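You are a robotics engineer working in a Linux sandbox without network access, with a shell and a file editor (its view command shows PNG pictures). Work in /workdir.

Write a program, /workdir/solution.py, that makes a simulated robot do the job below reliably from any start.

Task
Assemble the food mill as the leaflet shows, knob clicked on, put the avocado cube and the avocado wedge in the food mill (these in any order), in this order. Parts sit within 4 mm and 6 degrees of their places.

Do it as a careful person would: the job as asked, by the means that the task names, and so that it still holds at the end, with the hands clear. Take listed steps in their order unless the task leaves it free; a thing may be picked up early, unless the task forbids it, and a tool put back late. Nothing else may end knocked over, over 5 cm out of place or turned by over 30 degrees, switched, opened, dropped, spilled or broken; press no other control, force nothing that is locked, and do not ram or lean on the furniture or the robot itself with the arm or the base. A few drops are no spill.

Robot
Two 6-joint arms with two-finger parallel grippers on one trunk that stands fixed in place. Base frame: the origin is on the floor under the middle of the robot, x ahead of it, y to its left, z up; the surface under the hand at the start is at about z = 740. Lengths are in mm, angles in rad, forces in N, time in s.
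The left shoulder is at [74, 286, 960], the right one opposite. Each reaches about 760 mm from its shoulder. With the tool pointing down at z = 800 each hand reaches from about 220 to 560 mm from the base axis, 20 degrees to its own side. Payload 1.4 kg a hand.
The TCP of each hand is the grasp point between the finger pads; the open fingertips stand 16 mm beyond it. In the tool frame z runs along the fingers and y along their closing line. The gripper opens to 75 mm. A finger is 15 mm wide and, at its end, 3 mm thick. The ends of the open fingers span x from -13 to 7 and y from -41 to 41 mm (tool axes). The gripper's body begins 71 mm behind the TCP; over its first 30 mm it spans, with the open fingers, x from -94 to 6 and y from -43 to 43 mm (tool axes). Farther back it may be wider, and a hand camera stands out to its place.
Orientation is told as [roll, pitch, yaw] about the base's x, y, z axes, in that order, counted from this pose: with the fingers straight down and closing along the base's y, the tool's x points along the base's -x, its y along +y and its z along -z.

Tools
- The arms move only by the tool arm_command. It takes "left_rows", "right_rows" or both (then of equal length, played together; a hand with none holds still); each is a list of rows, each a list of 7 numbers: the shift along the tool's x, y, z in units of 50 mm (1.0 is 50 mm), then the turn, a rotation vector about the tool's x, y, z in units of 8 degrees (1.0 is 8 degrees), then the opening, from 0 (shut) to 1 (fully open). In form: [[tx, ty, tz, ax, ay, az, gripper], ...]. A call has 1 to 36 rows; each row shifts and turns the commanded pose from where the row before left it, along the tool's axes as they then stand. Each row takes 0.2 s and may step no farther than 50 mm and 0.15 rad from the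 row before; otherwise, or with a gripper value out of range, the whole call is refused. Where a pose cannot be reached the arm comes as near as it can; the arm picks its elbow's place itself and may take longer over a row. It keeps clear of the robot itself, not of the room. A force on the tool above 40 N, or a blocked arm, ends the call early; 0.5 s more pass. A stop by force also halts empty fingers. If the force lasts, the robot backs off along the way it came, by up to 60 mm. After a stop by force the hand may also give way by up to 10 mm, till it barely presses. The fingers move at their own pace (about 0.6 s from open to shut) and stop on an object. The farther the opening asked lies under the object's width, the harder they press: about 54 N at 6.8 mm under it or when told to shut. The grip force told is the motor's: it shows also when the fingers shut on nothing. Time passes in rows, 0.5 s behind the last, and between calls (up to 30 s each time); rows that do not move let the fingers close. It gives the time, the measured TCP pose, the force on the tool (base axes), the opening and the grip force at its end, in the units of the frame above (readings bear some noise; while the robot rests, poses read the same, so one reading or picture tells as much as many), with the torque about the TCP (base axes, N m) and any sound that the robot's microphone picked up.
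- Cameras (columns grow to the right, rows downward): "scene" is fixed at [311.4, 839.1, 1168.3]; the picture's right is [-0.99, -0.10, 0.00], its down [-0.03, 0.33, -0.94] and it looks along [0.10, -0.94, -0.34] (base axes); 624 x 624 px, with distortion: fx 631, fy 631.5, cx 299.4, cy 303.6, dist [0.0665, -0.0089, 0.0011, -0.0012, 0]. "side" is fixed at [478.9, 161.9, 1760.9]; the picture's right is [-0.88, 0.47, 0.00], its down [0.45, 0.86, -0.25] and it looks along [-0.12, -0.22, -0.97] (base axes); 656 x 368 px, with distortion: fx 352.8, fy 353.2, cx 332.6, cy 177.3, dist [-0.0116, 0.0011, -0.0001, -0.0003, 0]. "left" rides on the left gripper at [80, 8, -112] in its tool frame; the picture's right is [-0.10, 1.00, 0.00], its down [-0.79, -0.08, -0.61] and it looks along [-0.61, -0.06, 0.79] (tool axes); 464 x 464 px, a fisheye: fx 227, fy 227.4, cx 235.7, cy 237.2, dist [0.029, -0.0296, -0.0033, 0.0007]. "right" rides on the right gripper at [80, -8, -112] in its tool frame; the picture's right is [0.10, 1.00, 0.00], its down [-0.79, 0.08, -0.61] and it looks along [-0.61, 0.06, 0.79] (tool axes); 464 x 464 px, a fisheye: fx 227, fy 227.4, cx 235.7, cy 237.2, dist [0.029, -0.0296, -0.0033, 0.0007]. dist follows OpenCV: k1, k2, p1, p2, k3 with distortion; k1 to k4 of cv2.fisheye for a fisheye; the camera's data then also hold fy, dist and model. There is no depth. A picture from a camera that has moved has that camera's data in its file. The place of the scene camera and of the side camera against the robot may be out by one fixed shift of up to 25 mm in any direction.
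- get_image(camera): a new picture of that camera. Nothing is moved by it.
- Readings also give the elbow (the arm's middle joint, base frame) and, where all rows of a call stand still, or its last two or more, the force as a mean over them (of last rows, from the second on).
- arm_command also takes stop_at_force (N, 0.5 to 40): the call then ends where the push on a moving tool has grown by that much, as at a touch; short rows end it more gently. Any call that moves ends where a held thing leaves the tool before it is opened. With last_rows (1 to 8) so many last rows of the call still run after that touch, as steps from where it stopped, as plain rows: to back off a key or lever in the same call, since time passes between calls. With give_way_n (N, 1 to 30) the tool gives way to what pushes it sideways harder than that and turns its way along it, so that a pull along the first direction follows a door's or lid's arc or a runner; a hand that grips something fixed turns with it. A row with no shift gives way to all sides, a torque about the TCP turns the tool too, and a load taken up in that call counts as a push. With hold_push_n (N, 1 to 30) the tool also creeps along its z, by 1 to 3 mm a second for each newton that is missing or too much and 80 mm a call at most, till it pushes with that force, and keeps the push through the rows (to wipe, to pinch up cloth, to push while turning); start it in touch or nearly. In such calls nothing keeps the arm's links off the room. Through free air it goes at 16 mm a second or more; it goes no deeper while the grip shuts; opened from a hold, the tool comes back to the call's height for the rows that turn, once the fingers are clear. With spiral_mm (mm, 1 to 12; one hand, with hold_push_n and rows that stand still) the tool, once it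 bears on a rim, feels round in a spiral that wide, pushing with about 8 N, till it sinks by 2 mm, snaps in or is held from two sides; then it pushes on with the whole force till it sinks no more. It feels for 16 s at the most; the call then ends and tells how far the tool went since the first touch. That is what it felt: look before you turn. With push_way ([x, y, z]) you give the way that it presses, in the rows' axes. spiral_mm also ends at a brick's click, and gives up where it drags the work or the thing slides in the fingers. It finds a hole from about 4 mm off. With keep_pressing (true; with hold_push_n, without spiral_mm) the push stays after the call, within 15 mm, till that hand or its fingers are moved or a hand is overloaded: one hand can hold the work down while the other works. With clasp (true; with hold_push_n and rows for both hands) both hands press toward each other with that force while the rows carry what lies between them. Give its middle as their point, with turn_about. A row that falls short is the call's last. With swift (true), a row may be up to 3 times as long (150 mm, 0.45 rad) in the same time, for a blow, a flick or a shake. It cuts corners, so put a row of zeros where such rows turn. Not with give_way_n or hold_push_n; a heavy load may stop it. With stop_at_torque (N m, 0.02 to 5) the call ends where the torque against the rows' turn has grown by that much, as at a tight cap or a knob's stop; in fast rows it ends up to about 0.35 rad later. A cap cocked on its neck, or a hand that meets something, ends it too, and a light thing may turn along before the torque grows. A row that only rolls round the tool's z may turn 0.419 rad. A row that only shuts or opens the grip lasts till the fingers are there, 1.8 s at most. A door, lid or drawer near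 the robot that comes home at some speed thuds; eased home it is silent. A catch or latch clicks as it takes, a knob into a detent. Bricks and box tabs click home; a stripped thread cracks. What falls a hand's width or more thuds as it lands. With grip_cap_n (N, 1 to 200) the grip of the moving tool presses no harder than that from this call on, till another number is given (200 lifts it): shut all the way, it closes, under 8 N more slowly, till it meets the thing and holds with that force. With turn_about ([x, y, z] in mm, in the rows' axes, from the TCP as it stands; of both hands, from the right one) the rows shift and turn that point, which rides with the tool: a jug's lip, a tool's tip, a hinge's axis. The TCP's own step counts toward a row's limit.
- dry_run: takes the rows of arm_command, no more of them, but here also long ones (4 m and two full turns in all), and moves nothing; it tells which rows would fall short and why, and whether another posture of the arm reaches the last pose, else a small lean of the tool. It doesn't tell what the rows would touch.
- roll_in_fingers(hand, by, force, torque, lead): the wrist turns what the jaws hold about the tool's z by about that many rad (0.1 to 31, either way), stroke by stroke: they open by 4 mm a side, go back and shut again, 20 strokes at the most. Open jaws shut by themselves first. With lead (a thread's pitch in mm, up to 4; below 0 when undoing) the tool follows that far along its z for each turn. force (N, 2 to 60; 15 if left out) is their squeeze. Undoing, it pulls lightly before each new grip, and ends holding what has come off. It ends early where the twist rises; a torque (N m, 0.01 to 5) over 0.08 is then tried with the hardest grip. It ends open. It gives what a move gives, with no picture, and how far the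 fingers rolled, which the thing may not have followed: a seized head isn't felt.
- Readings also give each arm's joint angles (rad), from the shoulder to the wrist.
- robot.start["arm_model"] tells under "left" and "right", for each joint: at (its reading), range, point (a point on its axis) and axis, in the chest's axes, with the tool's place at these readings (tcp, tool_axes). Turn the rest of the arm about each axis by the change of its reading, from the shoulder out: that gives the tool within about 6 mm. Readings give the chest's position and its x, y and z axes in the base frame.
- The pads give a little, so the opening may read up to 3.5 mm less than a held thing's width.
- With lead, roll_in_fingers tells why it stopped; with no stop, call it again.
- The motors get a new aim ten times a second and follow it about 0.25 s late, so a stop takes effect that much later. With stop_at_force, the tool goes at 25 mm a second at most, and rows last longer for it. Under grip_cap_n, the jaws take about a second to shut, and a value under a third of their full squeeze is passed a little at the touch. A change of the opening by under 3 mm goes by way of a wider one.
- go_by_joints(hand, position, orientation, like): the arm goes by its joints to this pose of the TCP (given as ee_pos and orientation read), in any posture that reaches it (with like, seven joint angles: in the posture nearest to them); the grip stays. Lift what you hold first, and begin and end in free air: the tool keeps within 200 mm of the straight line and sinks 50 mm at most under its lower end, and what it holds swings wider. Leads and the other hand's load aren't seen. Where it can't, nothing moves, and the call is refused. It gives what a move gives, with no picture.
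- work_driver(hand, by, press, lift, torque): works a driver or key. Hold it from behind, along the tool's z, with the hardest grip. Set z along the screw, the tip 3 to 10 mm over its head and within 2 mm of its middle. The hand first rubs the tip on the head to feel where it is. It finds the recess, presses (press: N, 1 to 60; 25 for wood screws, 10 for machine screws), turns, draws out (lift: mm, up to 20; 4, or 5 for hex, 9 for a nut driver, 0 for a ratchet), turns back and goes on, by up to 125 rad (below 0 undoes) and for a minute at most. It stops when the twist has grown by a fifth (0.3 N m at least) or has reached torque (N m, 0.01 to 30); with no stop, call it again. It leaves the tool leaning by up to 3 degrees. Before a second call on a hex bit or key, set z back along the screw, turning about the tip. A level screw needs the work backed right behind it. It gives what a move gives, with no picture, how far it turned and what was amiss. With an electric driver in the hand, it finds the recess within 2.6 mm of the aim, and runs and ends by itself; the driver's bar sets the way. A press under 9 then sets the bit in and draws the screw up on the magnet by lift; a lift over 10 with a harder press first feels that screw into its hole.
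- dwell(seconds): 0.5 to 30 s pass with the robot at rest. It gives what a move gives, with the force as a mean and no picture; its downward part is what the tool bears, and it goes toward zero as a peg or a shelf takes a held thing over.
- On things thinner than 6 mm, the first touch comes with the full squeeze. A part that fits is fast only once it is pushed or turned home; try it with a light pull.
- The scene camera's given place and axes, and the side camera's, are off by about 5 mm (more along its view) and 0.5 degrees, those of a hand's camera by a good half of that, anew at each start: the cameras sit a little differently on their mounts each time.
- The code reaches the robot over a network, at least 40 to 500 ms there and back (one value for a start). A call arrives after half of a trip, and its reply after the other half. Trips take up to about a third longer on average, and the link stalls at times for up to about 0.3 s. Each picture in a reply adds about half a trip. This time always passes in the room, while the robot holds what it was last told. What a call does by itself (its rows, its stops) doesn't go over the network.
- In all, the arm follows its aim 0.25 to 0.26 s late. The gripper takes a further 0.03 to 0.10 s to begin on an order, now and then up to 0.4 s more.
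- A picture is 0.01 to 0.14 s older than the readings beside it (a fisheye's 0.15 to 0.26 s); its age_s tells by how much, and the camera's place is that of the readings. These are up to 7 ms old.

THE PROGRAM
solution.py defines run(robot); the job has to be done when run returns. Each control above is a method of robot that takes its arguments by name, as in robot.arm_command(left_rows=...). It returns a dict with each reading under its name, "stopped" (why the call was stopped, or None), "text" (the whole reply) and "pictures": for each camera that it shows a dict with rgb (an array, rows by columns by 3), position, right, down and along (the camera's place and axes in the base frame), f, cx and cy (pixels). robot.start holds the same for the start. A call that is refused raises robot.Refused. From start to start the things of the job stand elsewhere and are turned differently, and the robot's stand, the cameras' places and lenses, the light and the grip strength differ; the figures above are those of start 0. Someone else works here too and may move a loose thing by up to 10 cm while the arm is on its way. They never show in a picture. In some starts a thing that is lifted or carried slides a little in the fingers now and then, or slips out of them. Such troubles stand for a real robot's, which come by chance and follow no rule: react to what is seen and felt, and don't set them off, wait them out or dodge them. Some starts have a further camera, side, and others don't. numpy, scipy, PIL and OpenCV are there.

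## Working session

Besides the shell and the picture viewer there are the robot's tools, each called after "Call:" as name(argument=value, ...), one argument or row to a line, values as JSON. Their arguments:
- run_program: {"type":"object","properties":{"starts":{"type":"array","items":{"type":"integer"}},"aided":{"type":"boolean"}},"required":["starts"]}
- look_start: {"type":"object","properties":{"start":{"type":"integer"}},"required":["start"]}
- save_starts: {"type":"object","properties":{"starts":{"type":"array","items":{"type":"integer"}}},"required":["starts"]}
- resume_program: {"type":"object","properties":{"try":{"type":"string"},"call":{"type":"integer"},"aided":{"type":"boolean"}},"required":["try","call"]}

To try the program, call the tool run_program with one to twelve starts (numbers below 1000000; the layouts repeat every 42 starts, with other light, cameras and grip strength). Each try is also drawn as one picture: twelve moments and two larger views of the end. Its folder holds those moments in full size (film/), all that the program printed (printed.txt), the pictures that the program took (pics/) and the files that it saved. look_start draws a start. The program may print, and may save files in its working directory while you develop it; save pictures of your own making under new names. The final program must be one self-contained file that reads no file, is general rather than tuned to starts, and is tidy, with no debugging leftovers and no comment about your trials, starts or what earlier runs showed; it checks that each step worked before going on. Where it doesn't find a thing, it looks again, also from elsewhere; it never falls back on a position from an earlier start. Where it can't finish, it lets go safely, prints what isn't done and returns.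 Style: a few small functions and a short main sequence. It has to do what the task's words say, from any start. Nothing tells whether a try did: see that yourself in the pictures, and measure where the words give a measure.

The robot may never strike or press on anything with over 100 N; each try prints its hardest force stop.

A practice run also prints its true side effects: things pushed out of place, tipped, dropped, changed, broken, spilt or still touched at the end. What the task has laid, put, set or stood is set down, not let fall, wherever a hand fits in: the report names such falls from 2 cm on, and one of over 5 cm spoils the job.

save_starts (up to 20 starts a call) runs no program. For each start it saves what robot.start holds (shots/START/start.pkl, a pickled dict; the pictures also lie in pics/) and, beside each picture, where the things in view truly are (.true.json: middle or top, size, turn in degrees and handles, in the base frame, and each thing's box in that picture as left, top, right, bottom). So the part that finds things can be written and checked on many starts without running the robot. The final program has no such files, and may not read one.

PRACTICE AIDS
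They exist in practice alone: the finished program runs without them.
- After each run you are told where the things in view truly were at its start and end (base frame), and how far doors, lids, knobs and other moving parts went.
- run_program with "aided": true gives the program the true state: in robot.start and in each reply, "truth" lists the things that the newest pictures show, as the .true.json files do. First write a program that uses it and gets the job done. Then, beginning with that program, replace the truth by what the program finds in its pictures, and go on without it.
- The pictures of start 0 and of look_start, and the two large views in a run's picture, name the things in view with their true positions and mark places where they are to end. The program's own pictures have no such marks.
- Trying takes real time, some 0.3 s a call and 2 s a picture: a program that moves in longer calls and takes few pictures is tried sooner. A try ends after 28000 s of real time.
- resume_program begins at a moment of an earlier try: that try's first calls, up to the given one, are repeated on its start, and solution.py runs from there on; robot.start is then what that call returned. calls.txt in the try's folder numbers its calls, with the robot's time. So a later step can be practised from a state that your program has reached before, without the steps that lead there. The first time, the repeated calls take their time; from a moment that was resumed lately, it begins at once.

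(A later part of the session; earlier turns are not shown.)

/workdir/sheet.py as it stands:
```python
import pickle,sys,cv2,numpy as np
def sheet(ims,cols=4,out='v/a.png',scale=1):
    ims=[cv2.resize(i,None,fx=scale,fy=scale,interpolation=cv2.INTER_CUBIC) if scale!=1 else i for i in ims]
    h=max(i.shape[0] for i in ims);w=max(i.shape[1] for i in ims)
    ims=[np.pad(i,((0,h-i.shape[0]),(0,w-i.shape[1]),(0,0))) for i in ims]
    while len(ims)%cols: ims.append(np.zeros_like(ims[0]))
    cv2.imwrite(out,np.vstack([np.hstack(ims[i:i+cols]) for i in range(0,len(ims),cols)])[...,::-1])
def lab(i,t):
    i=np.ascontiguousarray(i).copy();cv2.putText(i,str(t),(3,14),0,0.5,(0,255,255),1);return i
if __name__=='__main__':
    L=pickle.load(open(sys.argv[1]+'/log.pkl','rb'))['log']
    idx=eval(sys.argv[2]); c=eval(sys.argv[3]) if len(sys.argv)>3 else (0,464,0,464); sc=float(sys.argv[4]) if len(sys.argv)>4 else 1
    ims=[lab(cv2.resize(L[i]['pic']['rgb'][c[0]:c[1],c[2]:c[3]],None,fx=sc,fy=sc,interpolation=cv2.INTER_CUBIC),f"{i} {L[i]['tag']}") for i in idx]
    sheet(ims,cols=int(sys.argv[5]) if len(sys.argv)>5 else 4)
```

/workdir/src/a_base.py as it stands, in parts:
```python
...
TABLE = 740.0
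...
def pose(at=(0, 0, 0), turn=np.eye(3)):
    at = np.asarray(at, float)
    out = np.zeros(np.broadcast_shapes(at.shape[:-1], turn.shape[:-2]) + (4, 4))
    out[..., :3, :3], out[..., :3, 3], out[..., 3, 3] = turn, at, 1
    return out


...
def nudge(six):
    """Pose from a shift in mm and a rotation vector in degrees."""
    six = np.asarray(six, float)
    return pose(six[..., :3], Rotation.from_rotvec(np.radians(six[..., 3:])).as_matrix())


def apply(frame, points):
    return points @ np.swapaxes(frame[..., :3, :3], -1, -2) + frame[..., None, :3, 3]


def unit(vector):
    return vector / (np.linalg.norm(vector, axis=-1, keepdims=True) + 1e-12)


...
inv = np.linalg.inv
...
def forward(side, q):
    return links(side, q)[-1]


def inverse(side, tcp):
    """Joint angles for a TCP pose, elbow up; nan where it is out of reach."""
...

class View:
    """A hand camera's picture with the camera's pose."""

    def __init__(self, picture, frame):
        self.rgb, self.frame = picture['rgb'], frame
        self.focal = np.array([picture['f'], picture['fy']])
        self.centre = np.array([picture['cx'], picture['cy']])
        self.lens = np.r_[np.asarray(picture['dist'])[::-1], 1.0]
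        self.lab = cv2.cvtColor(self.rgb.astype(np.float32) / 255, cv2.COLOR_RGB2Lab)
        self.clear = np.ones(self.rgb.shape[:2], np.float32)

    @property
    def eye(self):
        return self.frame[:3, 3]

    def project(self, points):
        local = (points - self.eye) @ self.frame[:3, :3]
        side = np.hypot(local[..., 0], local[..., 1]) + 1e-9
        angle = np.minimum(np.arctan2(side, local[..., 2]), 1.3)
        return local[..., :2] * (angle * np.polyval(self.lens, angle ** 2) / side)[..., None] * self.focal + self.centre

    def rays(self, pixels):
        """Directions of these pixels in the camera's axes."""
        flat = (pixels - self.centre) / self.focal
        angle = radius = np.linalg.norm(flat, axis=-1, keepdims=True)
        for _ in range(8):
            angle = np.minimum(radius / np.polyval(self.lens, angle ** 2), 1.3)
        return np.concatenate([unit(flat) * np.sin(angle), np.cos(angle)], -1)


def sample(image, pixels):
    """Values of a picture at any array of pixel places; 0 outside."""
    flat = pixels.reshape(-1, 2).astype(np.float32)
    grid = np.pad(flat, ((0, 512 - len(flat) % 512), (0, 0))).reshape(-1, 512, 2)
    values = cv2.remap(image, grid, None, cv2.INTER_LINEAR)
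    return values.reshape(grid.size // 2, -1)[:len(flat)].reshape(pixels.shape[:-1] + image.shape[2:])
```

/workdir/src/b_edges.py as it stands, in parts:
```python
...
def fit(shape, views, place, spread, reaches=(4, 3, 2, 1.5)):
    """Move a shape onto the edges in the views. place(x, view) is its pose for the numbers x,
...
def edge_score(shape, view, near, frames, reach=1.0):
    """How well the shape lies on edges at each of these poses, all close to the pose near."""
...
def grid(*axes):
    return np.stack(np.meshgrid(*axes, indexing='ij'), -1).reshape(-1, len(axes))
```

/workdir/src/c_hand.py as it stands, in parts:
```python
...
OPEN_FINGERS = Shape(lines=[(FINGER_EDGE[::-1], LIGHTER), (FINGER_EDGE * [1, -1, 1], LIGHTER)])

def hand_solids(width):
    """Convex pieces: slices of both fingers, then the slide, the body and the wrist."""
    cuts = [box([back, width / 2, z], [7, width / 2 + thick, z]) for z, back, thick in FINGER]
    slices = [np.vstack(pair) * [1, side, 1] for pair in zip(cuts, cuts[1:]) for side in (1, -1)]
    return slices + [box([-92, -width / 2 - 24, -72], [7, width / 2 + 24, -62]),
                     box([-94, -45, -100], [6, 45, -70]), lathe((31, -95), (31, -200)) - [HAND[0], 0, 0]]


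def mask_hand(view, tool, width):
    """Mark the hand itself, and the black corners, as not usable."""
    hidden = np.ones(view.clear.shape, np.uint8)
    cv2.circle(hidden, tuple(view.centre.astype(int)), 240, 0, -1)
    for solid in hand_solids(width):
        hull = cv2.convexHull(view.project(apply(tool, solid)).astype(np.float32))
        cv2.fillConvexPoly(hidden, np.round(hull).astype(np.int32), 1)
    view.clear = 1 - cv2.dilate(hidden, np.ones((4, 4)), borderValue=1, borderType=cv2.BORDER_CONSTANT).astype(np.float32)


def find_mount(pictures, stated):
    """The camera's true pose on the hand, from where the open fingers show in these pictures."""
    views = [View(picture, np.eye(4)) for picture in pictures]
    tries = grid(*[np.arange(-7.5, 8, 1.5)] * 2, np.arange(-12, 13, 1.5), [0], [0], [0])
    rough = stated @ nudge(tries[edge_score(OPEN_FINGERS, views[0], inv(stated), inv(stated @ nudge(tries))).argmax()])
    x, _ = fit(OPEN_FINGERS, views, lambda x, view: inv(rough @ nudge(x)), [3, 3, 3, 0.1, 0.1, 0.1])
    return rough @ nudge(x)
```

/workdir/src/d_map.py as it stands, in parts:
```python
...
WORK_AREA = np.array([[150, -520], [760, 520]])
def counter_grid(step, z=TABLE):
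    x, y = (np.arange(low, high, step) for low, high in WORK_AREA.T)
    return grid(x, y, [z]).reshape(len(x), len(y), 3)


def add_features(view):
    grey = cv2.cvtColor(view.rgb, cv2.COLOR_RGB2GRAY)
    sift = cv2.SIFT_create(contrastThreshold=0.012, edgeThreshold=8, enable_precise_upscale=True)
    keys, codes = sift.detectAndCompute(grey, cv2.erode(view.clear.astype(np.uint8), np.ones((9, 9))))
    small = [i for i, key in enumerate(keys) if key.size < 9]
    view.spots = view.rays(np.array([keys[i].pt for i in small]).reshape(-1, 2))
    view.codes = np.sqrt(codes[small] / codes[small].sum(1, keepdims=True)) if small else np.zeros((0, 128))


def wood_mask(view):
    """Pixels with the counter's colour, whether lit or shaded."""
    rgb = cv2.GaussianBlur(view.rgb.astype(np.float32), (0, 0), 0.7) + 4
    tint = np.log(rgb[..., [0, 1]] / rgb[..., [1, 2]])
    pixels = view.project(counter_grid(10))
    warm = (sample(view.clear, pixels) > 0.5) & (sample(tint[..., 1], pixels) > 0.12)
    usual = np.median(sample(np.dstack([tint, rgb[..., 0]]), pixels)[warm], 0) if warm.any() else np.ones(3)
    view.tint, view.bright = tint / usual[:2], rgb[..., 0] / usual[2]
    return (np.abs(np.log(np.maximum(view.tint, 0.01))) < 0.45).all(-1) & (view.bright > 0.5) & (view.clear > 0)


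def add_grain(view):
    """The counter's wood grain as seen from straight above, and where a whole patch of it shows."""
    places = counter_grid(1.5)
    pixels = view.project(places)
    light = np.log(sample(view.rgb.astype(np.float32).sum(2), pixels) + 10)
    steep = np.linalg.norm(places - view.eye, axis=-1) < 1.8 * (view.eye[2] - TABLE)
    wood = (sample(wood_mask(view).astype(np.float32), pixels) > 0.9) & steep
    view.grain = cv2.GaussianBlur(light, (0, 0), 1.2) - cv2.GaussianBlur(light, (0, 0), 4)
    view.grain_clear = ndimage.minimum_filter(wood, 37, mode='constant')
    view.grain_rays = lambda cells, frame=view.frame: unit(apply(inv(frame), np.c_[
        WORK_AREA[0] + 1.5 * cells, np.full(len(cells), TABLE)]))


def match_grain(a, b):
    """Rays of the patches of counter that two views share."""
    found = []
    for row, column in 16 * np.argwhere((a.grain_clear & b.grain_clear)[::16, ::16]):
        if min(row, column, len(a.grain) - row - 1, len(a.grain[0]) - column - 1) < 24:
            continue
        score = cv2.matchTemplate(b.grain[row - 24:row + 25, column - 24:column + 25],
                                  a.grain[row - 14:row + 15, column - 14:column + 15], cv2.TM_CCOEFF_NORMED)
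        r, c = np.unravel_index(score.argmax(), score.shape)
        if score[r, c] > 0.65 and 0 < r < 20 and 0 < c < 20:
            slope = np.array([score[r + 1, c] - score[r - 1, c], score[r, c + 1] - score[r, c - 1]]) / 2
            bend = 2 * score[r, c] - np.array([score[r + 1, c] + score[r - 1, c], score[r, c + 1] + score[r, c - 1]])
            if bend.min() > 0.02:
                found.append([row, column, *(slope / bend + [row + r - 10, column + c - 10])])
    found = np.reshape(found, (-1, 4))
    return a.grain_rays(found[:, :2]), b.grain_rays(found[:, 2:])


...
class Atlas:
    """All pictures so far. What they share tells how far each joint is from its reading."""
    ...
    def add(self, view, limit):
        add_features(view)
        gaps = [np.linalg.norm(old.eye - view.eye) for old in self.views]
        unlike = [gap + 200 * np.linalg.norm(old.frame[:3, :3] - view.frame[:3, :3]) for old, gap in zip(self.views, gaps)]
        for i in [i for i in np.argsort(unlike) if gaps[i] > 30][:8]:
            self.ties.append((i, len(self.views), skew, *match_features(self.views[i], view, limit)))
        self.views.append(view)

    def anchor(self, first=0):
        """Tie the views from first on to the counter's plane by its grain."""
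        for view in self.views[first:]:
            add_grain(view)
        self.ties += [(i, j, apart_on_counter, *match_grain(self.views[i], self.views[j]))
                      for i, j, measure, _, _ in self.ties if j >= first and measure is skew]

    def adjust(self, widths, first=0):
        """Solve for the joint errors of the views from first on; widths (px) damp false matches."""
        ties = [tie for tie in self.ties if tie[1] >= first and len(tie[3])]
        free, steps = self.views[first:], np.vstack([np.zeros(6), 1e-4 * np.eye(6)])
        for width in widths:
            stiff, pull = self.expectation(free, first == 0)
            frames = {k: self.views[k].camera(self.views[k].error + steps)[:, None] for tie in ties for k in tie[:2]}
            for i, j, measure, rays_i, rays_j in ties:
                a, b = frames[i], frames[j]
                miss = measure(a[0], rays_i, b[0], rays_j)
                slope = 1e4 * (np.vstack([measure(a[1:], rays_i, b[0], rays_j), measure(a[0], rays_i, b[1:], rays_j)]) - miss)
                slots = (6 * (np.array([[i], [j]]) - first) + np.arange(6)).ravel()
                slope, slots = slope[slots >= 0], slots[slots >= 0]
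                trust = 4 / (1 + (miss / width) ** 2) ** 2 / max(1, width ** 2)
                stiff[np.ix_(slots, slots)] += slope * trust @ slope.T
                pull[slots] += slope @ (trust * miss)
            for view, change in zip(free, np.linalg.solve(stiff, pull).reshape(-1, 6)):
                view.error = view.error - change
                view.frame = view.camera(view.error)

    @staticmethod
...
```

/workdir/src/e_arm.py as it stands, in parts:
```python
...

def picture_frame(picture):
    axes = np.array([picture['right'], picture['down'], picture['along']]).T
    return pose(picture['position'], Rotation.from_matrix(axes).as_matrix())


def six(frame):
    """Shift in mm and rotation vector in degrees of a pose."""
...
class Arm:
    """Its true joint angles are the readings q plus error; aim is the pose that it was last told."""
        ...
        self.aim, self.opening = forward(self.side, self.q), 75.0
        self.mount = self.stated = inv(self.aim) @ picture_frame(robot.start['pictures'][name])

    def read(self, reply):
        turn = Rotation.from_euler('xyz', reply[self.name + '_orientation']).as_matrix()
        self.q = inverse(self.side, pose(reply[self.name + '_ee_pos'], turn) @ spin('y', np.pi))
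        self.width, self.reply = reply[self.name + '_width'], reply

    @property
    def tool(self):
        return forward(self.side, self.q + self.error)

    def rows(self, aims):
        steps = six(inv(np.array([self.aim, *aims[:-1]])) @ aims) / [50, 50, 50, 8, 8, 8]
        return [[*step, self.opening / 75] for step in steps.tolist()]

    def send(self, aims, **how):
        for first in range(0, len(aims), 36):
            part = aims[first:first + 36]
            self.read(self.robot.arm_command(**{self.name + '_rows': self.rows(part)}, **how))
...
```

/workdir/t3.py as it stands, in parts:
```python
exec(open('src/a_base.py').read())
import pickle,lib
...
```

```bash
cd /workdir; python3 - <<'E'
import re
p='src/a_base.py';s=open(p).read()
s=s.replace('''    """A hand camera's picture with the camera's pose."""

    def __init__(self, picture, frame):
        self.rgb, self.frame = picture['rgb'], frame
''','''    """A hand camera's picture with the joint readings q, their error, and the camera's pose."""

    def __init__(self, picture, arm):
        self.arm, self.width, self.rgb = arm, arm.width, picture['rgb']
        self.q = inverse(arm.side, picture_frame(picture) @ inv(arm.stated))
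        self.correct(arm.offset)
''')
s=s.replace('''    @property
    def eye(self):
        return self.frame[:3, 3]
''','''    def camera(self, error):
        return forward(self.arm.side, self.q + error) @ self.arm.mount

    def correct(self, error):
        self.error, self.frame = error, self.camera(error)
        self.eye, self.tool = self.frame[:3, 3], self.frame @ inv(self.arm.mount)
''')
pf='''def picture_frame(picture):
    axes = np.array([picture['right'], picture['down'], picture['along']]).T
    return pose(picture['position'], Rotation.from_matrix(axes).as_matrix())


'''
s=s.replace("class View:",pf+"class View:")
open(p,'w').write(s)
p='src/e_arm.py';s=open(p).read();s=s.replace(pf,'');open(p,'w').write(s)
p='src/d_map.py';s=open(p).read()
s=s.replace('''                view.error = view.error - change
                view.frame = view.camera(view.error)
''','''                view.correct(view.error - change)
''')
open(p,'w').write(s)
p='src/c_hand.py';s=open(p).read()
s=s.replace('''def mask_hand(view, tool, width):''','def mask_hand(view):').replace('hand_solids(width):\n        hull = cv2.convexHull(view.project(apply(tool, solid))','hand_solids(view.width):\n        hull = cv2.convexHull(view.project(apply(view.tool, solid))')
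i=s.index('def find_mount')
s=s[:i]+'''def find_mount(views):
    """The camera's true pose on the hand, from where the open fingers show in these views."""
    stated, first = views[0].arm.stated, views[0]
    tries = stated @ nudge(grid(*[np.arange(-7.5, 8, 1.5)] * 2, np.arange(-12, 13, 1.5), [0], [0], [0]))
    rough = tries[edge_score(OPEN_FINGERS, first, first.tool, first.frame @ inv(tries)).argmax()]
    x, _ = fit(OPEN_FINGERS, views, lambda x, view: view.frame @ inv(rough @ nudge(x)), [3, 3, 3, 0.1, 0.1, 0.1])
    return rough @ nudge(x)
'''
open(p,'w').write(s)
E
cat > offl.py <<'E'
from dev import *
import os
def loadrec(run):
    st,log=pickle.load(open(f'runs/{run}/rec.pkl','rb'))
    for n,k,r in log:
        for p in r.get('pictures',{}).values(): p['rgb']=cv2.imdecode(p['rgb'],-1)
    return st,log
class Fake:
    def __init__(s,st): s.start=st
def rawviews(run):
    st,log=loadrec(run);arms={h:Arm(Fake(st),h) for h in('left','right')};V=[];T={t['name']:t for t in st.get('truth',[])}
    for i,(n,k,r) in enumerate(log):
        for t in r.get('truth') or []: T[t['name']]=t
        if n=='get_image':
            v=View(r['pictures'][k['camera']],arms[k['camera']]);v.call=i+1;v.qread=arms[k['camera']].q;V.append(v)
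        elif 'left_ee_pos' in r:
            for a in arms.values(): a.read(r)
    return V,arms,T
RUNS=sorted(os.path.basename(d) for d in glob.glob('runs/008_*'))
E
cat > t1.py <<'E'
from offl import *
for run in ('008_start65','008_start51'):
    st,log=loadrec(run)
    V,arms,T=rawviews(run)
    print(np.array([np.abs(forward(v.arm.side,v.q)-forward(v.arm.side,v.qread))[:3,3].max() for v in V]))
V,arms,T=rawviews('008_start65')
sheet([lab(v.rgb,i) for i,v in enumerate(V)],4)
E
python3 t1.py
```

```text
[1.01 1.14 2.7  0.17 0.77 0.42 0.81 0.49 0.16 0.4  1.17 2.65 1.3  0.39 0.69 1.18]
[0.36 0.76 1.43 0.51 0.64 0.23 0.34 0.31 0.65 0.46 0.43 1.23 0.4  0.41 0.93 1.2 ]
```

View /workdir/v/a.png

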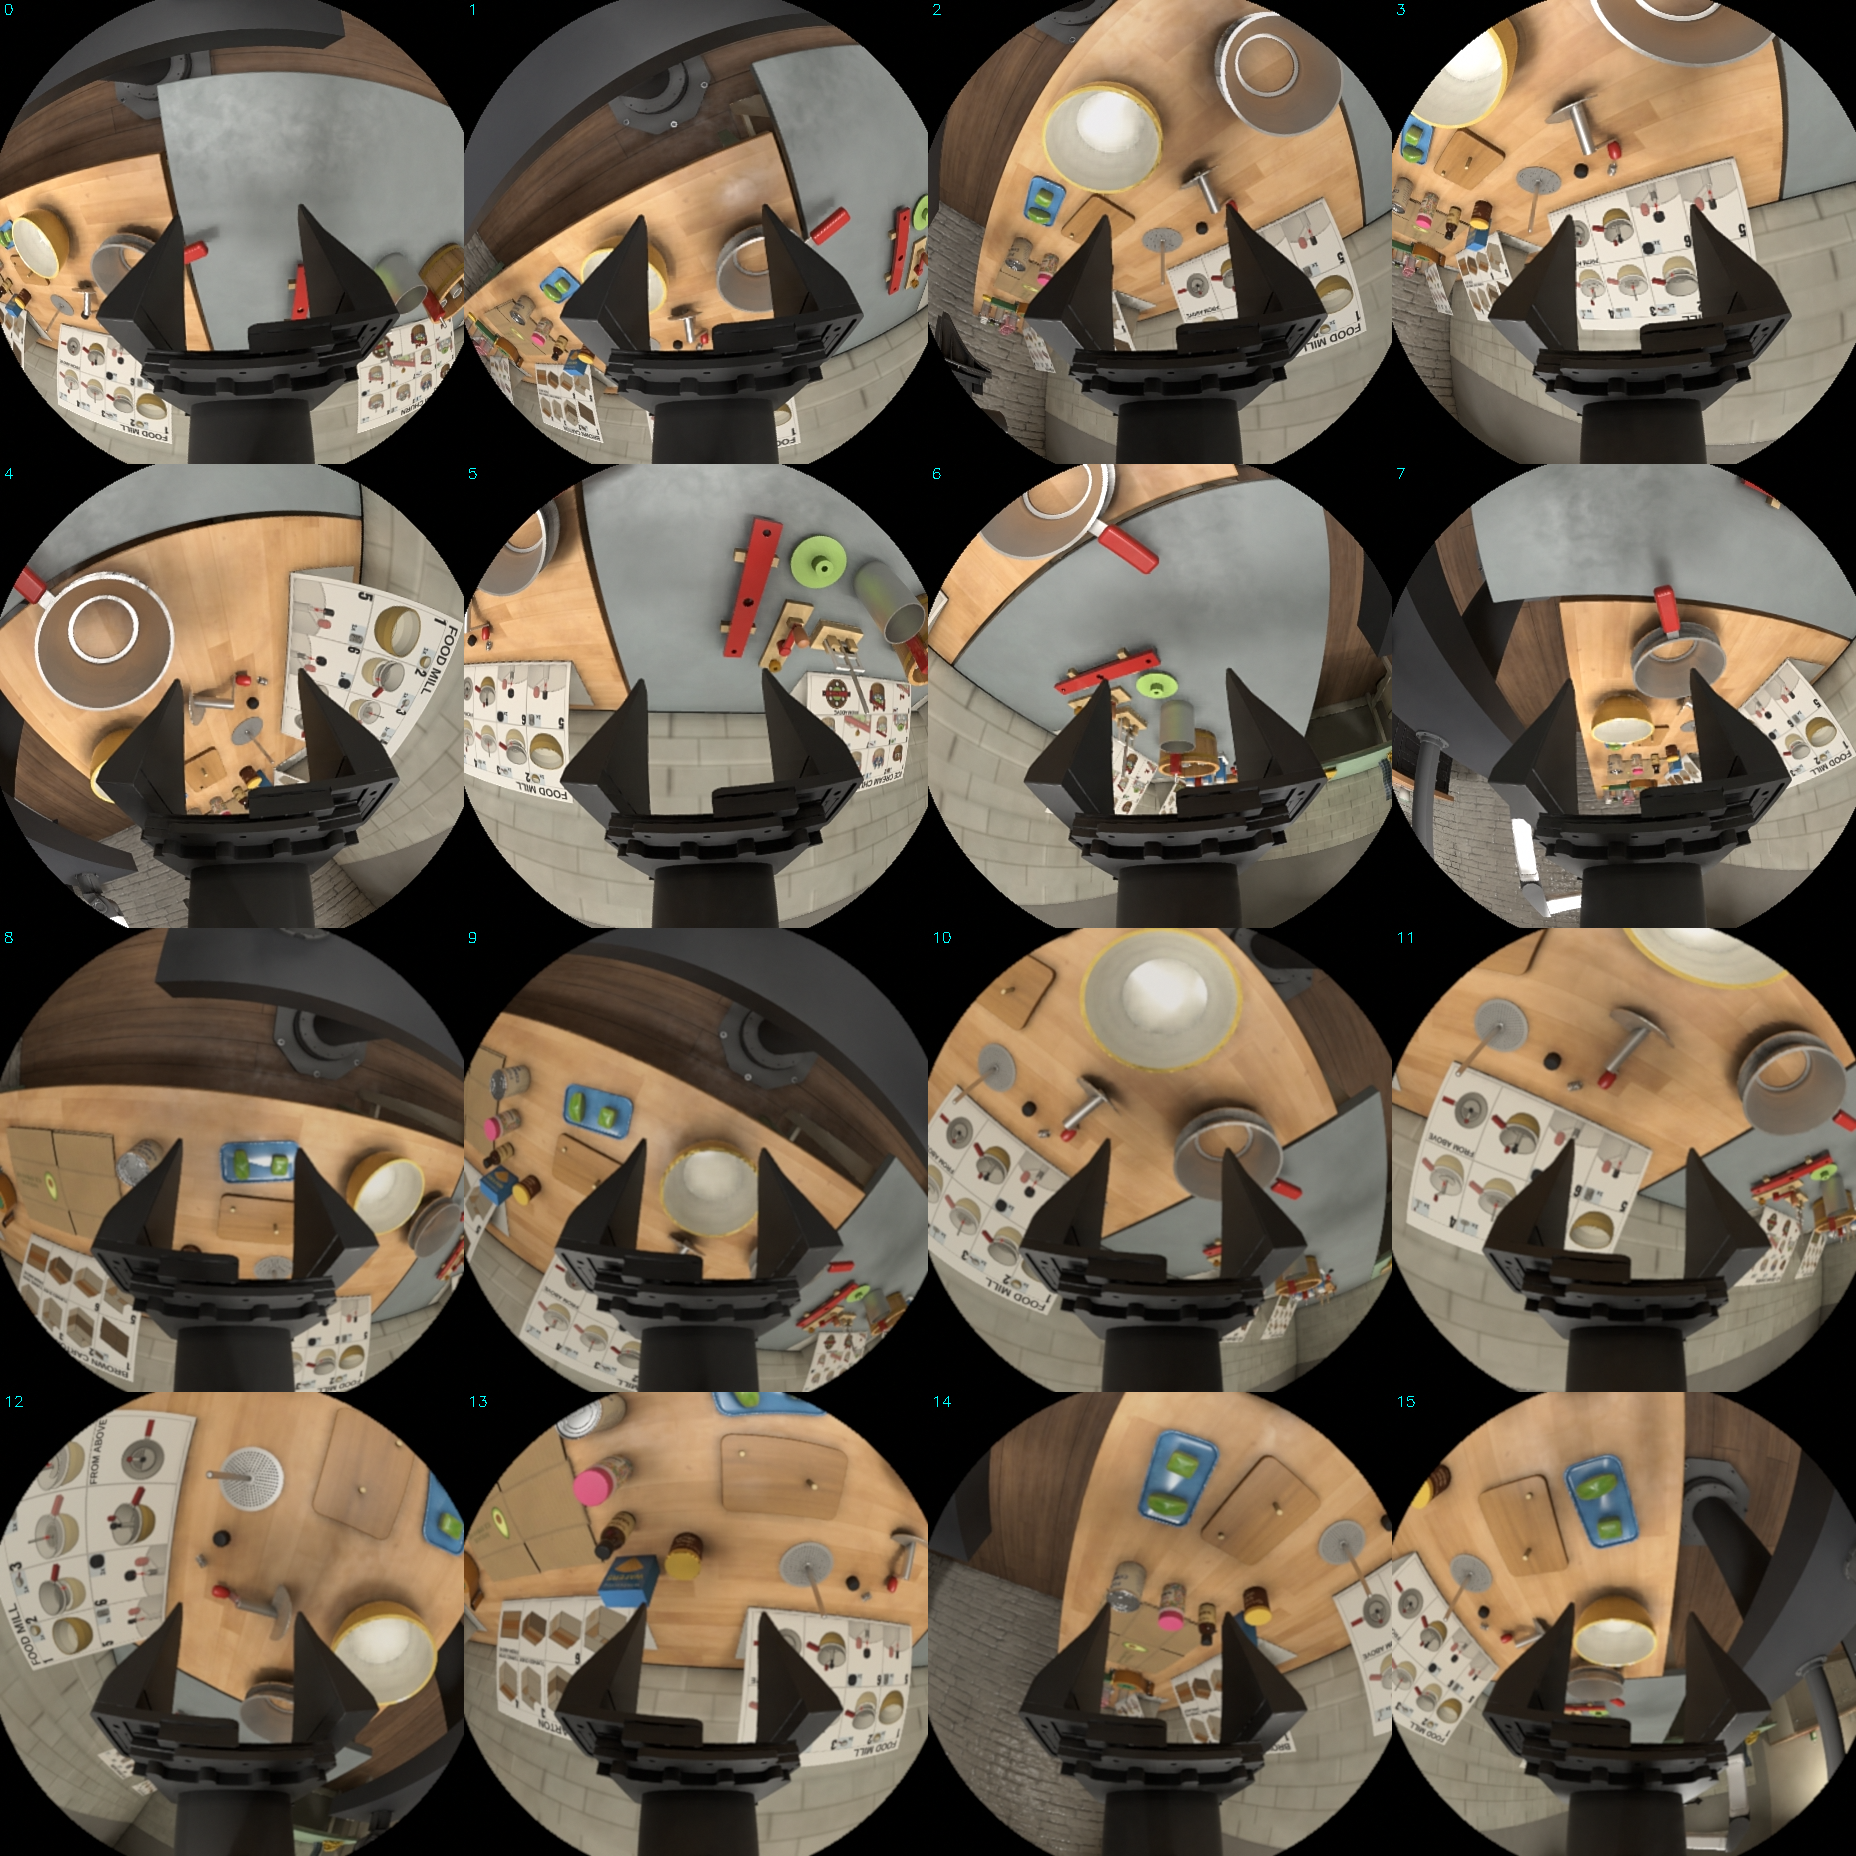

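```bash
cd /workdir; cat > t2.py <<'E'
from offl import *
for run in RUNS:
    V,arms,T=rawviews(run);t=time.time()
    for a in arms.values():
        vs=[v for v in V if v.arm is a]
        for v in vs: mask_hand(v)
        for v in vs: v.clear[:]=1
        a.mount=find_mount(vs[2:6])
        for v in vs: v.correct(v.error);mask_hand(v)
    out=[]
    for v in V:
        rgb=cv2.GaussianBlur(v.rgb.astype(np.float32),(0,0),.7)+4
        px=v.project(counter_grid(10));c=sample(rgb,px)[sample(v.clear,px)>.5]
        w=c[(c[:,0]>1.35*c[:,2])&(c[:,0]>130)&(c[:,0]<1.6*c[:,1])]
        m=np.median(w,0);out.append([m[0],100*np.log(m[0]/m[1]),100*np.log(m[1]/m[2]),len(w)/10])
    out=np.array(out).round().astype(int)
    print(run,round(time.time()-t,1));print(out.T[:3])
E
python3 t2.py
```

```text
008_start126 1.0
[[210 208 226 238 233 258 236 240 227 199 227 225 221 199 206 225]
 [ 28  29  30  30  29  28  29  28  26  27  27  28  27  27  27  27]
 [ 37  35  38  40  38  38  37  38  35  36  36  37  35  38  38  37]]
008_start47 0.7
[[200 201 212 200 199 192 218 209 240 215 227 206 227 198 215 237]
 [ 26  28  29  27  26  30  30  28  27  28  28  29  28  26  29  27]
 [ 43  44  45  43  42  43  45  43  43  43  45  46  43  44  44  44]]
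008_start50 0.7
[[217 204 209 201 202 225 218 207 225 222 231 202 219 212 219 238]
 [ 24  24  24  25  23  24  22  24  24  26  26  26  25  27  26  25]
 [ 36  35  37  38  35  34  34  36  36  38  38  40  37  40  39  37]]
008_start51 0.4
[[219 191 215 202 213 197 210 209 225 207 217 201 229 204 203 216]
 [ 28  27  29  29  29  29  28  29  26  26  27  27  27  29  27  27]
 [ 33  31  33  36  32  34  29  33  30  31  32  33  31  35  33  32]]
008_start58 0.5
[[219 218 220 204 210 222 217 199 201 186 217 226 201 176 180 198]
 [ 29  30  31  30  29  31  31  30  28  31  30  31  30  29  30  28]
 [ 38  38  40  39  38  39  40  40  39  37  40  40  37  37  38  39]]
008_start59 0.5
[[228 239 237 220 238 238 246 247 235 218 225 223 211 207 222 238]
 [ 22  22  22  23  22  22  21  22  21  21  21  21  22  24  24  21]
 [ 33  30  31  32  29  31  32  34  31  33  32  34  32  34  34  33]]
008_start65 0.6
[[221 193 198 213 214 232 227 220 185 180 187 192 189 188 179 199]
 [ 25  23  25  25  25  25  24  25  24  25  26  25  25  26  26  25]
 [ 35  33  36  37  35  36  34  37  33  38  37  37  35  36  39  36]]
008_start67 0.7
[[232 205 227 238 230 212 221 246 249 251 258 248 248 258 241 257]
 [ 23  24  24  24  23  25  25  24  28  28  25  29  28  28  30  25]
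 [ 35  34  35  36  33  36  34  36  39  37  39  37  36  39  38  39]]
008_start69 0.6
[[204 198 214 192 193 214 221 208 190 174 205 188 207 176 175 182]
 [ 25  25  25  26  25  25  25  25  23  25  24  25  24  25  26  25]
 [ 38  36  38  38  37  38  36  39  34  38  36  38  35  39  39  38]]
008_start73 0.7
[[212 195 213 205 191 225 230 210 198 208 207 201 210 194 182 215]
 [ 23  22  24  25  24  23  23  24  24  25  26  26  26  27  27  26]
 [ 39  34  38  39  37  37  36  38  37  38  39  39  38  41  40  39]]
008_start77 0.7
[[239 212 257 234 242 228 254 233 212 195 213 186 197 197 209 218]
 [ 25  24  24  26  26  26  24  26  22  24  24  26  24  27  26  25]
 [ 36  33  37  37  36  35  33  35  32  35  34  37  34  36  36  35]]
008_start86 0.7
[[212 209 225 215 229 226 226 214 228 227 229 238 245 233 203 234]
 [ 26  26  27  27  27  27  27  27  24  24  24  25  24  25  24  24]
 [ 34  31  35  34  35  36  35  34  30  31  31  33  29  34  32  30]]
```

```bash
cd /workdir; python3 - <<'E'
p='src/d_map.py';s=open(p).read()
i=s.index('def wood_mask');j=s.index('def add_grain')
s=s[:i]+'''def tones(view):
    """Redness, yellowness and lightness of each pixel, as logarithms."""
    red, green, blue = np.log(cv2.GaussianBlur(view.rgb.astype(np.float32), (0, 0), 0.6) + 6).transpose(2, 0, 1)
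    return np.dstack([red - green, green - blue, (red + green + blue) / 3])


def wood_tone(views):
    """The counter's tones in one camera's pictures; all colours are judged against them."""
    seen = np.vstack([tones(view)[::4, ::4].reshape(-1, 3) for view in views])
    return np.median(seen[(np.abs(seen - [0.27, 0.4, 5.2]) < [0.13, 0.2, 0.5]).all(1)], 0)


def rising(value, low, high):
    return np.clip((value - low) / (high - low), 0, 1)


def add_colours(view):
    """For each colour, how surely each pixel has it."""
    red, yellow, light = (tones(view) - view.arm.wood).astype(np.float32).transpose(2, 0, 1)
    black = rising(light, -0.55, -0.85) * rising(red, 0.25, 0.1)
    view.colour = {
        'wood': rising(np.abs(red), 0.2, 0.12) * rising(yellow, -0.2, -0.1) * rising(yellow, 0.32, 0.2) * rising(light, -0.7, -0.5),
        'red': rising(red, 0.3, 0.5) * rising(yellow, 0.05, -0.1) * rising(yellow, -0.6, -0.5),
        'green': rising(red, -0.2, -0.32) * rising(yellow, -0.05, 0.1),
        'yellow': rising(yellow, 0.15, 0.3) * rising(np.abs(red + 0.05), 0.25, 0.18) * rising(light, -0.8, -0.6),
        'blue': rising(red + yellow, -0.85, -1.05),
        'grey': rising(red + yellow, -0.1, -0.3) * rising(red + yellow, -1.0, -0.8) * (1 - black),
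        'black': black}


'''+s[j:]
s=s.replace("sample(wood_mask(view).astype(np.float32), pixels) > 0.9","sample(view.colour['wood'] * view.clear, pixels) > 0.3")
s=s.replace('''    view.grain_rays = lambda cells, frame=view.frame: unit(apply(inv(frame), np.c_[
        WORK_AREA[0] + 1.5 * cells, np.full(len(cells), TABLE)]))
''','''    view.grain_frame = view.frame


def grain_rays(view, cells):
    return unit(apply(inv(view.grain_frame), np.c_[WORK_AREA[0] + 1.5 * cells, np.full(len(cells), TABLE)]))
''').replace("a.grain_rays(found[:, :2]), b.grain_rays(found[:, 2:])","grain_rays(a, found[:, :2]), grain_rays(b, found[:, 2:])")
s=s.replace("        add_features(view)\n","        mask_hand(view)\n        add_colours(view)\n        add_features(view)\n")
open(p,'w').write(s)
E
cat >> offl.py <<'E'
def survey(run,cache=True):
    f=f'runs/{run}/cal.pkl'
    V,arms,T=rawviews(run);V=V[:16];at=Atlas()
    C=pickle.load(open(f,'rb')) if cache and os.path.exists(f) else None
    for a in arms.values():
        vs=[v for v in V if v.arm is a];a.mount=C[1][a.name] if C else find_mount(vs[2:6]);a.wood=wood_tone(vs)
        for v in vs: v.correct(v.error)
    if C:
        for v,e in zip(V,C[0]): v.correct(e);mask_hand(v);add_colours(v)
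        at.views=V
    else:
        for v in V: at.add(v,30)
        at.adjust([8,4,2,1,.7]);at.anchor();at.adjust([6,4,2,1,.7,.5,.5])
        pickle.dump(([v.error for v in V],{h:a.mount for h,a in arms.items()}),open(f,'wb'))
    for a in arms.values(): a.offset=a.error=np.median([v.error for v in V if v.arm is a],0)
    return at,V,arms,T
PAL={'wood':(120,80,40),'red':(255,0,0),'green':(0,255,0),'yellow':(255,255,0),'blue':(0,0,255),'grey':(255,255,255),'black':(255,0,255)}
def classes(v): return np.clip(sum(v.colour[k][...,None]*np.array(c) for k,c in PAL.items())*v.clear[...,None],0,255).astype(np.uint8)
E
cat > t2.py <<'E'
from offl import *
ims=[]
for run in RUNS:
    t=time.time();at,V,arms,T=survey(run,False)
    print(run,round(time.time()-t,1),[sum(len(t[3]) for t in at.ties if t[2] is m) for m in (skew,apart_on_counter)],*[np.degrees(a.offset) for a in arms.values()],np.degrees(np.std([v.error-v.arm.offset for v in V],0)))
    if run[9:] in('67','86','69','47'): ims+=[V[14].rgb[:350],classes(V[14])[:350],V[10].rgb[:350],classes(V[10])[:350]]
sheet(ims,4)
E
python3 t2.py
```

```text
008_start126 8.9 [1943, 883] [-0.68 -0.15  0.17  0.17 -1.88  1.84] [ 0.24 -0.05 -0.07  0.16  0.85 -1.34] [0.11 0.09 0.12 0.23 0.23 0.11]
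008_start47 9.3 [2120, 1033] [ 0.11  0.14 -0.35 -0.8  -1.92  1.28] [-0.58  0.29  0.1   0.94  1.38  1.23] [0.11 0.13 0.13 0.23 0.35 0.15]
008_start50 6.6 [1883, 711] [ 0.91  0.11 -0.69 -0.57  1.55  0.15] [-0.43  0.15 -0.11  0.08 -0.09  0.19] [0.11 0.13 0.09 0.2  0.25 0.14]
008_start51 6.6 [1624, 917] [-1.91  1.27 -1.73  3.49  0.78 -0.4 ] [ 1.13  0.36 -0.79 -1.83 -1.45  1.29] [0.19 0.3  0.29 0.39 0.23 0.17]
008_start58 8.7 [1823, 1022] [-0.74  0.27 -0.54  1.57  1.27 -0.92] [ 1.53 -0.27  0.02 -2.06  1.03 -0.84] [0.09 0.13 0.11 0.2  0.24 0.13]
008_start59 7.1 [1916, 764] [-1.78  0.87 -1.31  2.22  0.65 -0.86] [ 0.69 -0.66  0.37 -3.33 -2.65  2.32] [0.17 0.45 0.33 0.35 0.24 0.14]
008_start65 6.0 [2067, 781] [ 1.76  0.09 -0.85 -2.43 -1.19  0.08] [-0.98  1.68 -2.04  4.58  3.96  0.05] [0.18 0.28 0.3  0.45 0.23 0.14]
008_start67 6.8 [2232, 565] [ 0.65 -0.46 -0.16 -1.14  1.28 -1.34] [-0.68 -0.22  0.32 -0.61 -0.7   1.18] [0.13 0.12 0.09 0.21 0.21 0.12]
008_start69 7.7 [2497, 593] [-1.05  0.3  -0.47  2.83  0.85 -1.37] [ 1.94 -0.46  0.33 -1.55  1.35 -1.81] [0.12 0.15 0.1  0.18 0.3  0.12]
008_start73 6.6 [2365, 881] [ 0.32 -0.62 -0.2  -3.08  1.53  1.03] [-0.62 -0.21 -0.33 -3.43 -1.76 -1.16] [0.12 0.23 0.19 0.23 0.21 0.09]
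008_start77 7.6 [1763, 733] [-0.79  1.12 -0.87  2.84 -1.51 -4.81] [ 0.01  0.18 -0.13  1.05 -1.05 -1.56] [0.15 0.15 0.11 0.16 0.37 0.16]
008_start86 8.6 [2229, 855] [-1.02 -0.59  0.18 -1.74 -2.22  1.01] [ 1.02 -0.31 -0.09 -2.36  1.9  -4.17] [0.11 0.16 0.12 0.21 0.26 0.13]
```

View /workdir/v/a.png

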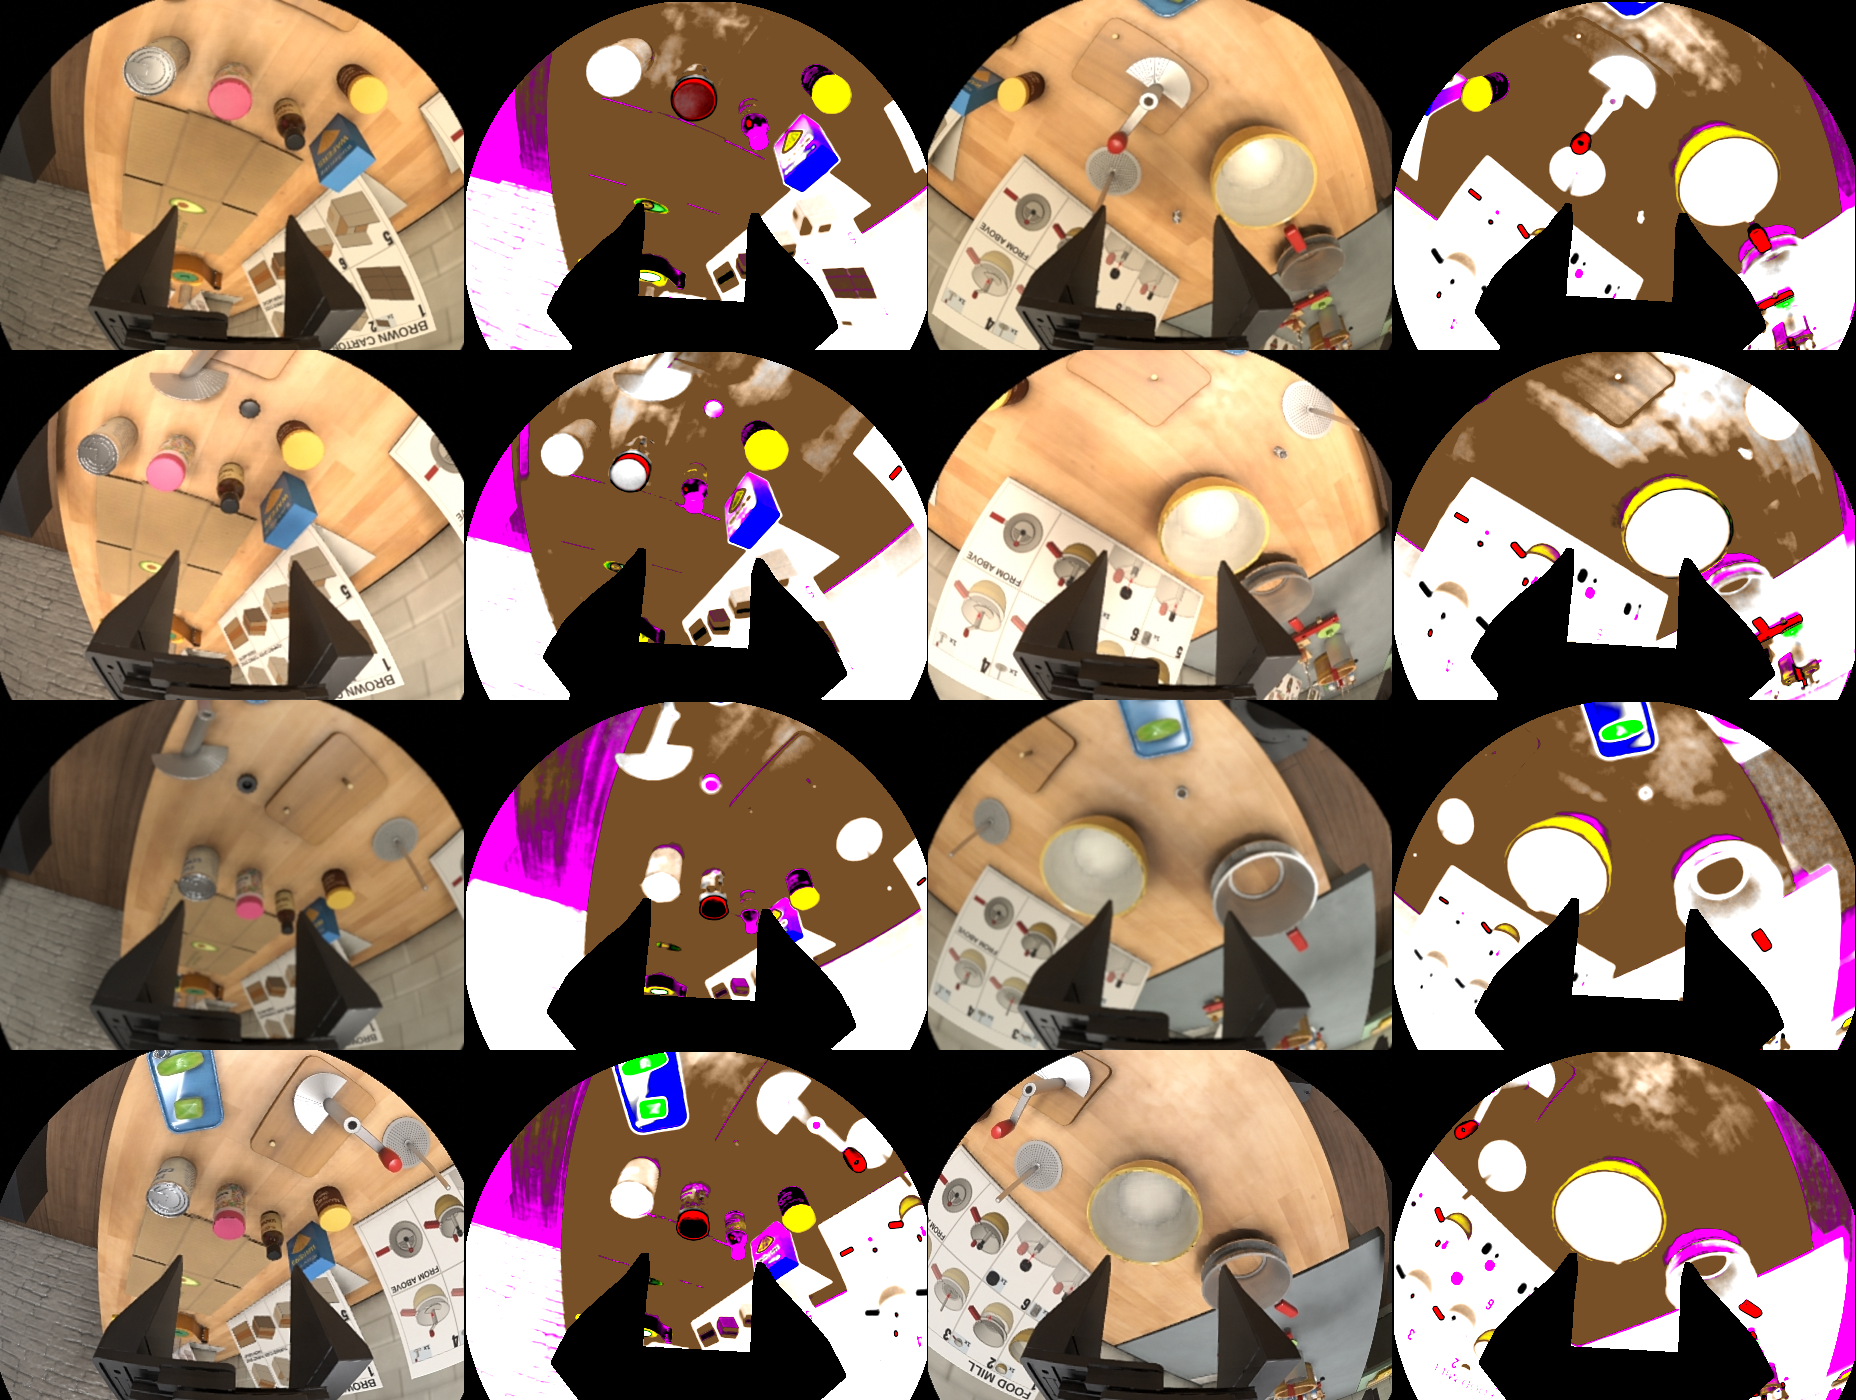

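```bash
cd /workdir; cat > t2.py <<'E'
from offl import *
E=[];Q=[]
for run in RUNS:
    C=pickle.load(open(f'runs/{run}/cal.pkl','rb'));e=np.degrees(np.array(C[0])).reshape(2,8,6);E+=list(e)
E=np.array(E);R=E-E.mean(1,keepdims=True)
print('mean pattern');print(R.mean(0));print('std');print(R.std(0))
for i in (10,12,13,6): print(RUNS[i//2],i%2,E[i].mean(0));print(R[i])
u,s,vt=np.linalg.svd(R.reshape(24,-1),full_matrices=False);print(s);print(vt[0].reshape(8,6));print(np.c_[u[:,0]*s[0],E.mean(1)])
E
python3 t2.py
```

```text
mean pattern
[[-0.09 -0.08 -0.17 -0.29 -0.26  0.02]
 [-0.09  0.02 -0.05 -0.26  0.39  0.1 ]
 [-0.1   0.05  0.03  0.05  0.29  0.02]
 [ 0.12  0.11  0.11  0.14  0.1  -0.17]
 [ 0.14  0.06  0.1   0.18 -0.12 -0.05]
 [ 0.11 -0.01 -0.    0.06 -0.21  0.05]
 [-0.09 -0.03 -0.02  0.03 -0.08  0.07]
 [-0.   -0.12  0.01  0.09 -0.11 -0.05]]
std
[[0.12 0.09 0.08 0.13 0.14 0.09]
 [0.09 0.1  0.1  0.12 0.13 0.11]
 [0.1  0.48 0.39 0.47 0.15 0.08]
 [0.06 0.14 0.12 0.14 0.14 0.08]
 [0.06 0.12 0.1  0.11 0.14 0.1 ]
 [0.1  0.09 0.09 0.11 0.14 0.15]
 [0.06 0.14 0.07 0.13 0.12 0.1 ]
 [0.07 0.1  0.06 0.16 0.17 0.13]]
008_start59 0 [-1.82  0.88 -1.28  2.16  0.76 -0.86]
[[ 0.01  0.17 -0.11 -0.53 -0.15  0.05]
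 [-0.35 -0.04 -0.   -0.15  0.54 -0.15]
 [-0.16  0.04  0.1   0.19  0.2  -0.08]
 [ 0.09 -0.03  0.07  0.21 -0.2  -0.21]
 [ 0.19 -0.06  0.1   0.23 -0.07  0.1 ]
 [ 0.24  0.04 -0.05 -0.07 -0.38  0.19]
 [-0.09 -0.13 -0.06  0.   -0.17  0.16]
 [ 0.07  0.01 -0.05  0.12  0.22 -0.06]]
008_start65 0 [ 1.77  0.1  -0.87 -2.47 -1.12  0.07]
[[-0.33 -0.14 -0.22 -0.28 -0.05 -0.05]
 [-0.02 -0.1   0.11  0.02  0.53  0.18]
 [-0.11 -0.26 -0.23 -0.31  0.14  0.03]
 [ 0.2   0.26  0.28  0.25  0.07 -0.14]
 [ 0.09  0.23  0.05  0.22 -0.35 -0.17]
 [ 0.17  0.   -0.04  0.1  -0.13  0.04]
 [-0.02 -0.04  0.06  0.07 -0.14  0.13]
 [ 0.01  0.05 -0.01 -0.06 -0.08 -0.01]]
008_start65 1 [-0.98  1.74 -1.94  4.68  3.94  0.05]
[[-0.   -0.05 -0.1  -0.67 -0.26  0.2 ]
 [-0.21 -0.04 -0.23 -0.28  0.31 -0.11]
 [-0.32  0.91  0.98  1.48  0.25 -0.07]
 [ 0.   -0.35 -0.21 -0.07  0.08 -0.21]
 [ 0.24 -0.06 -0.08 -0.08  0.1   0.06]
 [ 0.31 -0.13 -0.21 -0.08 -0.19  0.18]
 [-0.03 -0.06 -0.11 -0.12 -0.24  0.13]
 [ 0.01 -0.23 -0.03 -0.17 -0.05 -0.19]]
008_start51 0 [-1.94  1.41 -1.6   3.64  0.89 -0.33]
[[ 0.2  -0.17 -0.14 -0.47 -0.18  0.14]
 [-0.2  -0.28 -0.21 -0.3   0.43 -0.14]
 [-0.3   1.05  0.97  1.25  0.24 -0.14]
 [ 0.11 -0.16 -0.12 -0.    0.16 -0.16]
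 [ 0.06 -0.18 -0.16  0.11 -0.09 -0.01]
 [ 0.24 -0.13 -0.21 -0.14 -0.17  0.27]
 [-0.11 -0.09 -0.12 -0.15 -0.26  0.23]
 [ 0.   -0.05 -0.02 -0.29 -0.14 -0.19]]
[4.63 4.04 1.54 1.41 1.24 1.13 0.77 0.74 0.64 0.61 0.56 0.5  0.46 0.4  0.35 0.34 0.29 0.27 0.23 0.2  0.17 0.15 0.14 0.08]
[[ 0.07  0.09  0.17  0.31  0.29 -0.04]
 [ 0.1   0.    0.07  0.27 -0.4  -0.08]
 [ 0.12 -0.2  -0.16 -0.19 -0.31 -0.01]
 [-0.12 -0.08 -0.07 -0.1  -0.13  0.18]
 [-0.14 -0.03 -0.07 -0.17  0.1   0.05]
 [-0.12  0.03  0.03 -0.05  0.24 -0.08]
 [ 0.08  0.05  0.03 -0.02  0.1  -0.09]
 [ 0.01  0.13  0.   -0.06  0.13  0.06]]
[[-0.87 -0.7  -0.15  0.12  0.07 -1.88  1.81]
 [-0.86  0.24 -0.07 -0.07  0.07  0.93 -1.34]
 [-0.92  0.11  0.12 -0.41 -0.87 -1.89  1.26]
 [-1.25 -0.56  0.29  0.11  0.87  1.41  1.2 ]
 [-0.7   0.93  0.11 -0.69 -0.68  1.56  0.13]
 [-1.07 -0.43  0.14 -0.14  0.02 -0.07  0.15]
 [-1.46 -1.94  1.41 -1.6   3.64  0.89 -0.33]
 [-0.97  1.21  0.34 -0.85 -1.84 -1.35  1.34]
 [-0.83 -0.73  0.29 -0.52  1.56  1.31 -0.91]
 [-0.8   1.54 -0.3  -0.01 -2.02  0.96 -0.82]
 [-0.92 -1.82  0.88 -1.28  2.16  0.76 -0.86]
 [ 0.06  0.67 -0.87  0.25 -3.31 -2.58  2.32]
 [-0.62  1.77  0.1  -0.87 -2.47 -1.12  0.07]
 [-1.46 -0.98  1.74 -1.94  4.68  3.94  0.05]
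 [-0.5   0.64 -0.47 -0.14 -1.27  1.27 -1.36]
 [-1.   -0.67 -0.28  0.31 -0.68 -0.65  1.16]
 [-0.9  -1.02  0.34 -0.46  2.82  0.86 -1.36]
 [-1.02  1.93 -0.47  0.3  -1.57  1.44 -1.79]
 [-0.54  0.32 -0.62 -0.25 -3.11  1.66  1.05]
 [-0.37 -0.63 -0.29 -0.36 -3.47 -1.79 -1.15]
 [-1.22 -0.81  1.14 -0.86  2.82 -1.45 -4.87]
 [-1.17  0.05  0.19 -0.14  1.03 -0.97 -1.54]
 [-1.1  -0.99 -0.55  0.17 -1.76 -2.18  1.01]
 [-0.69  1.02 -0.34 -0.09 -2.39  1.89 -4.19]]
```

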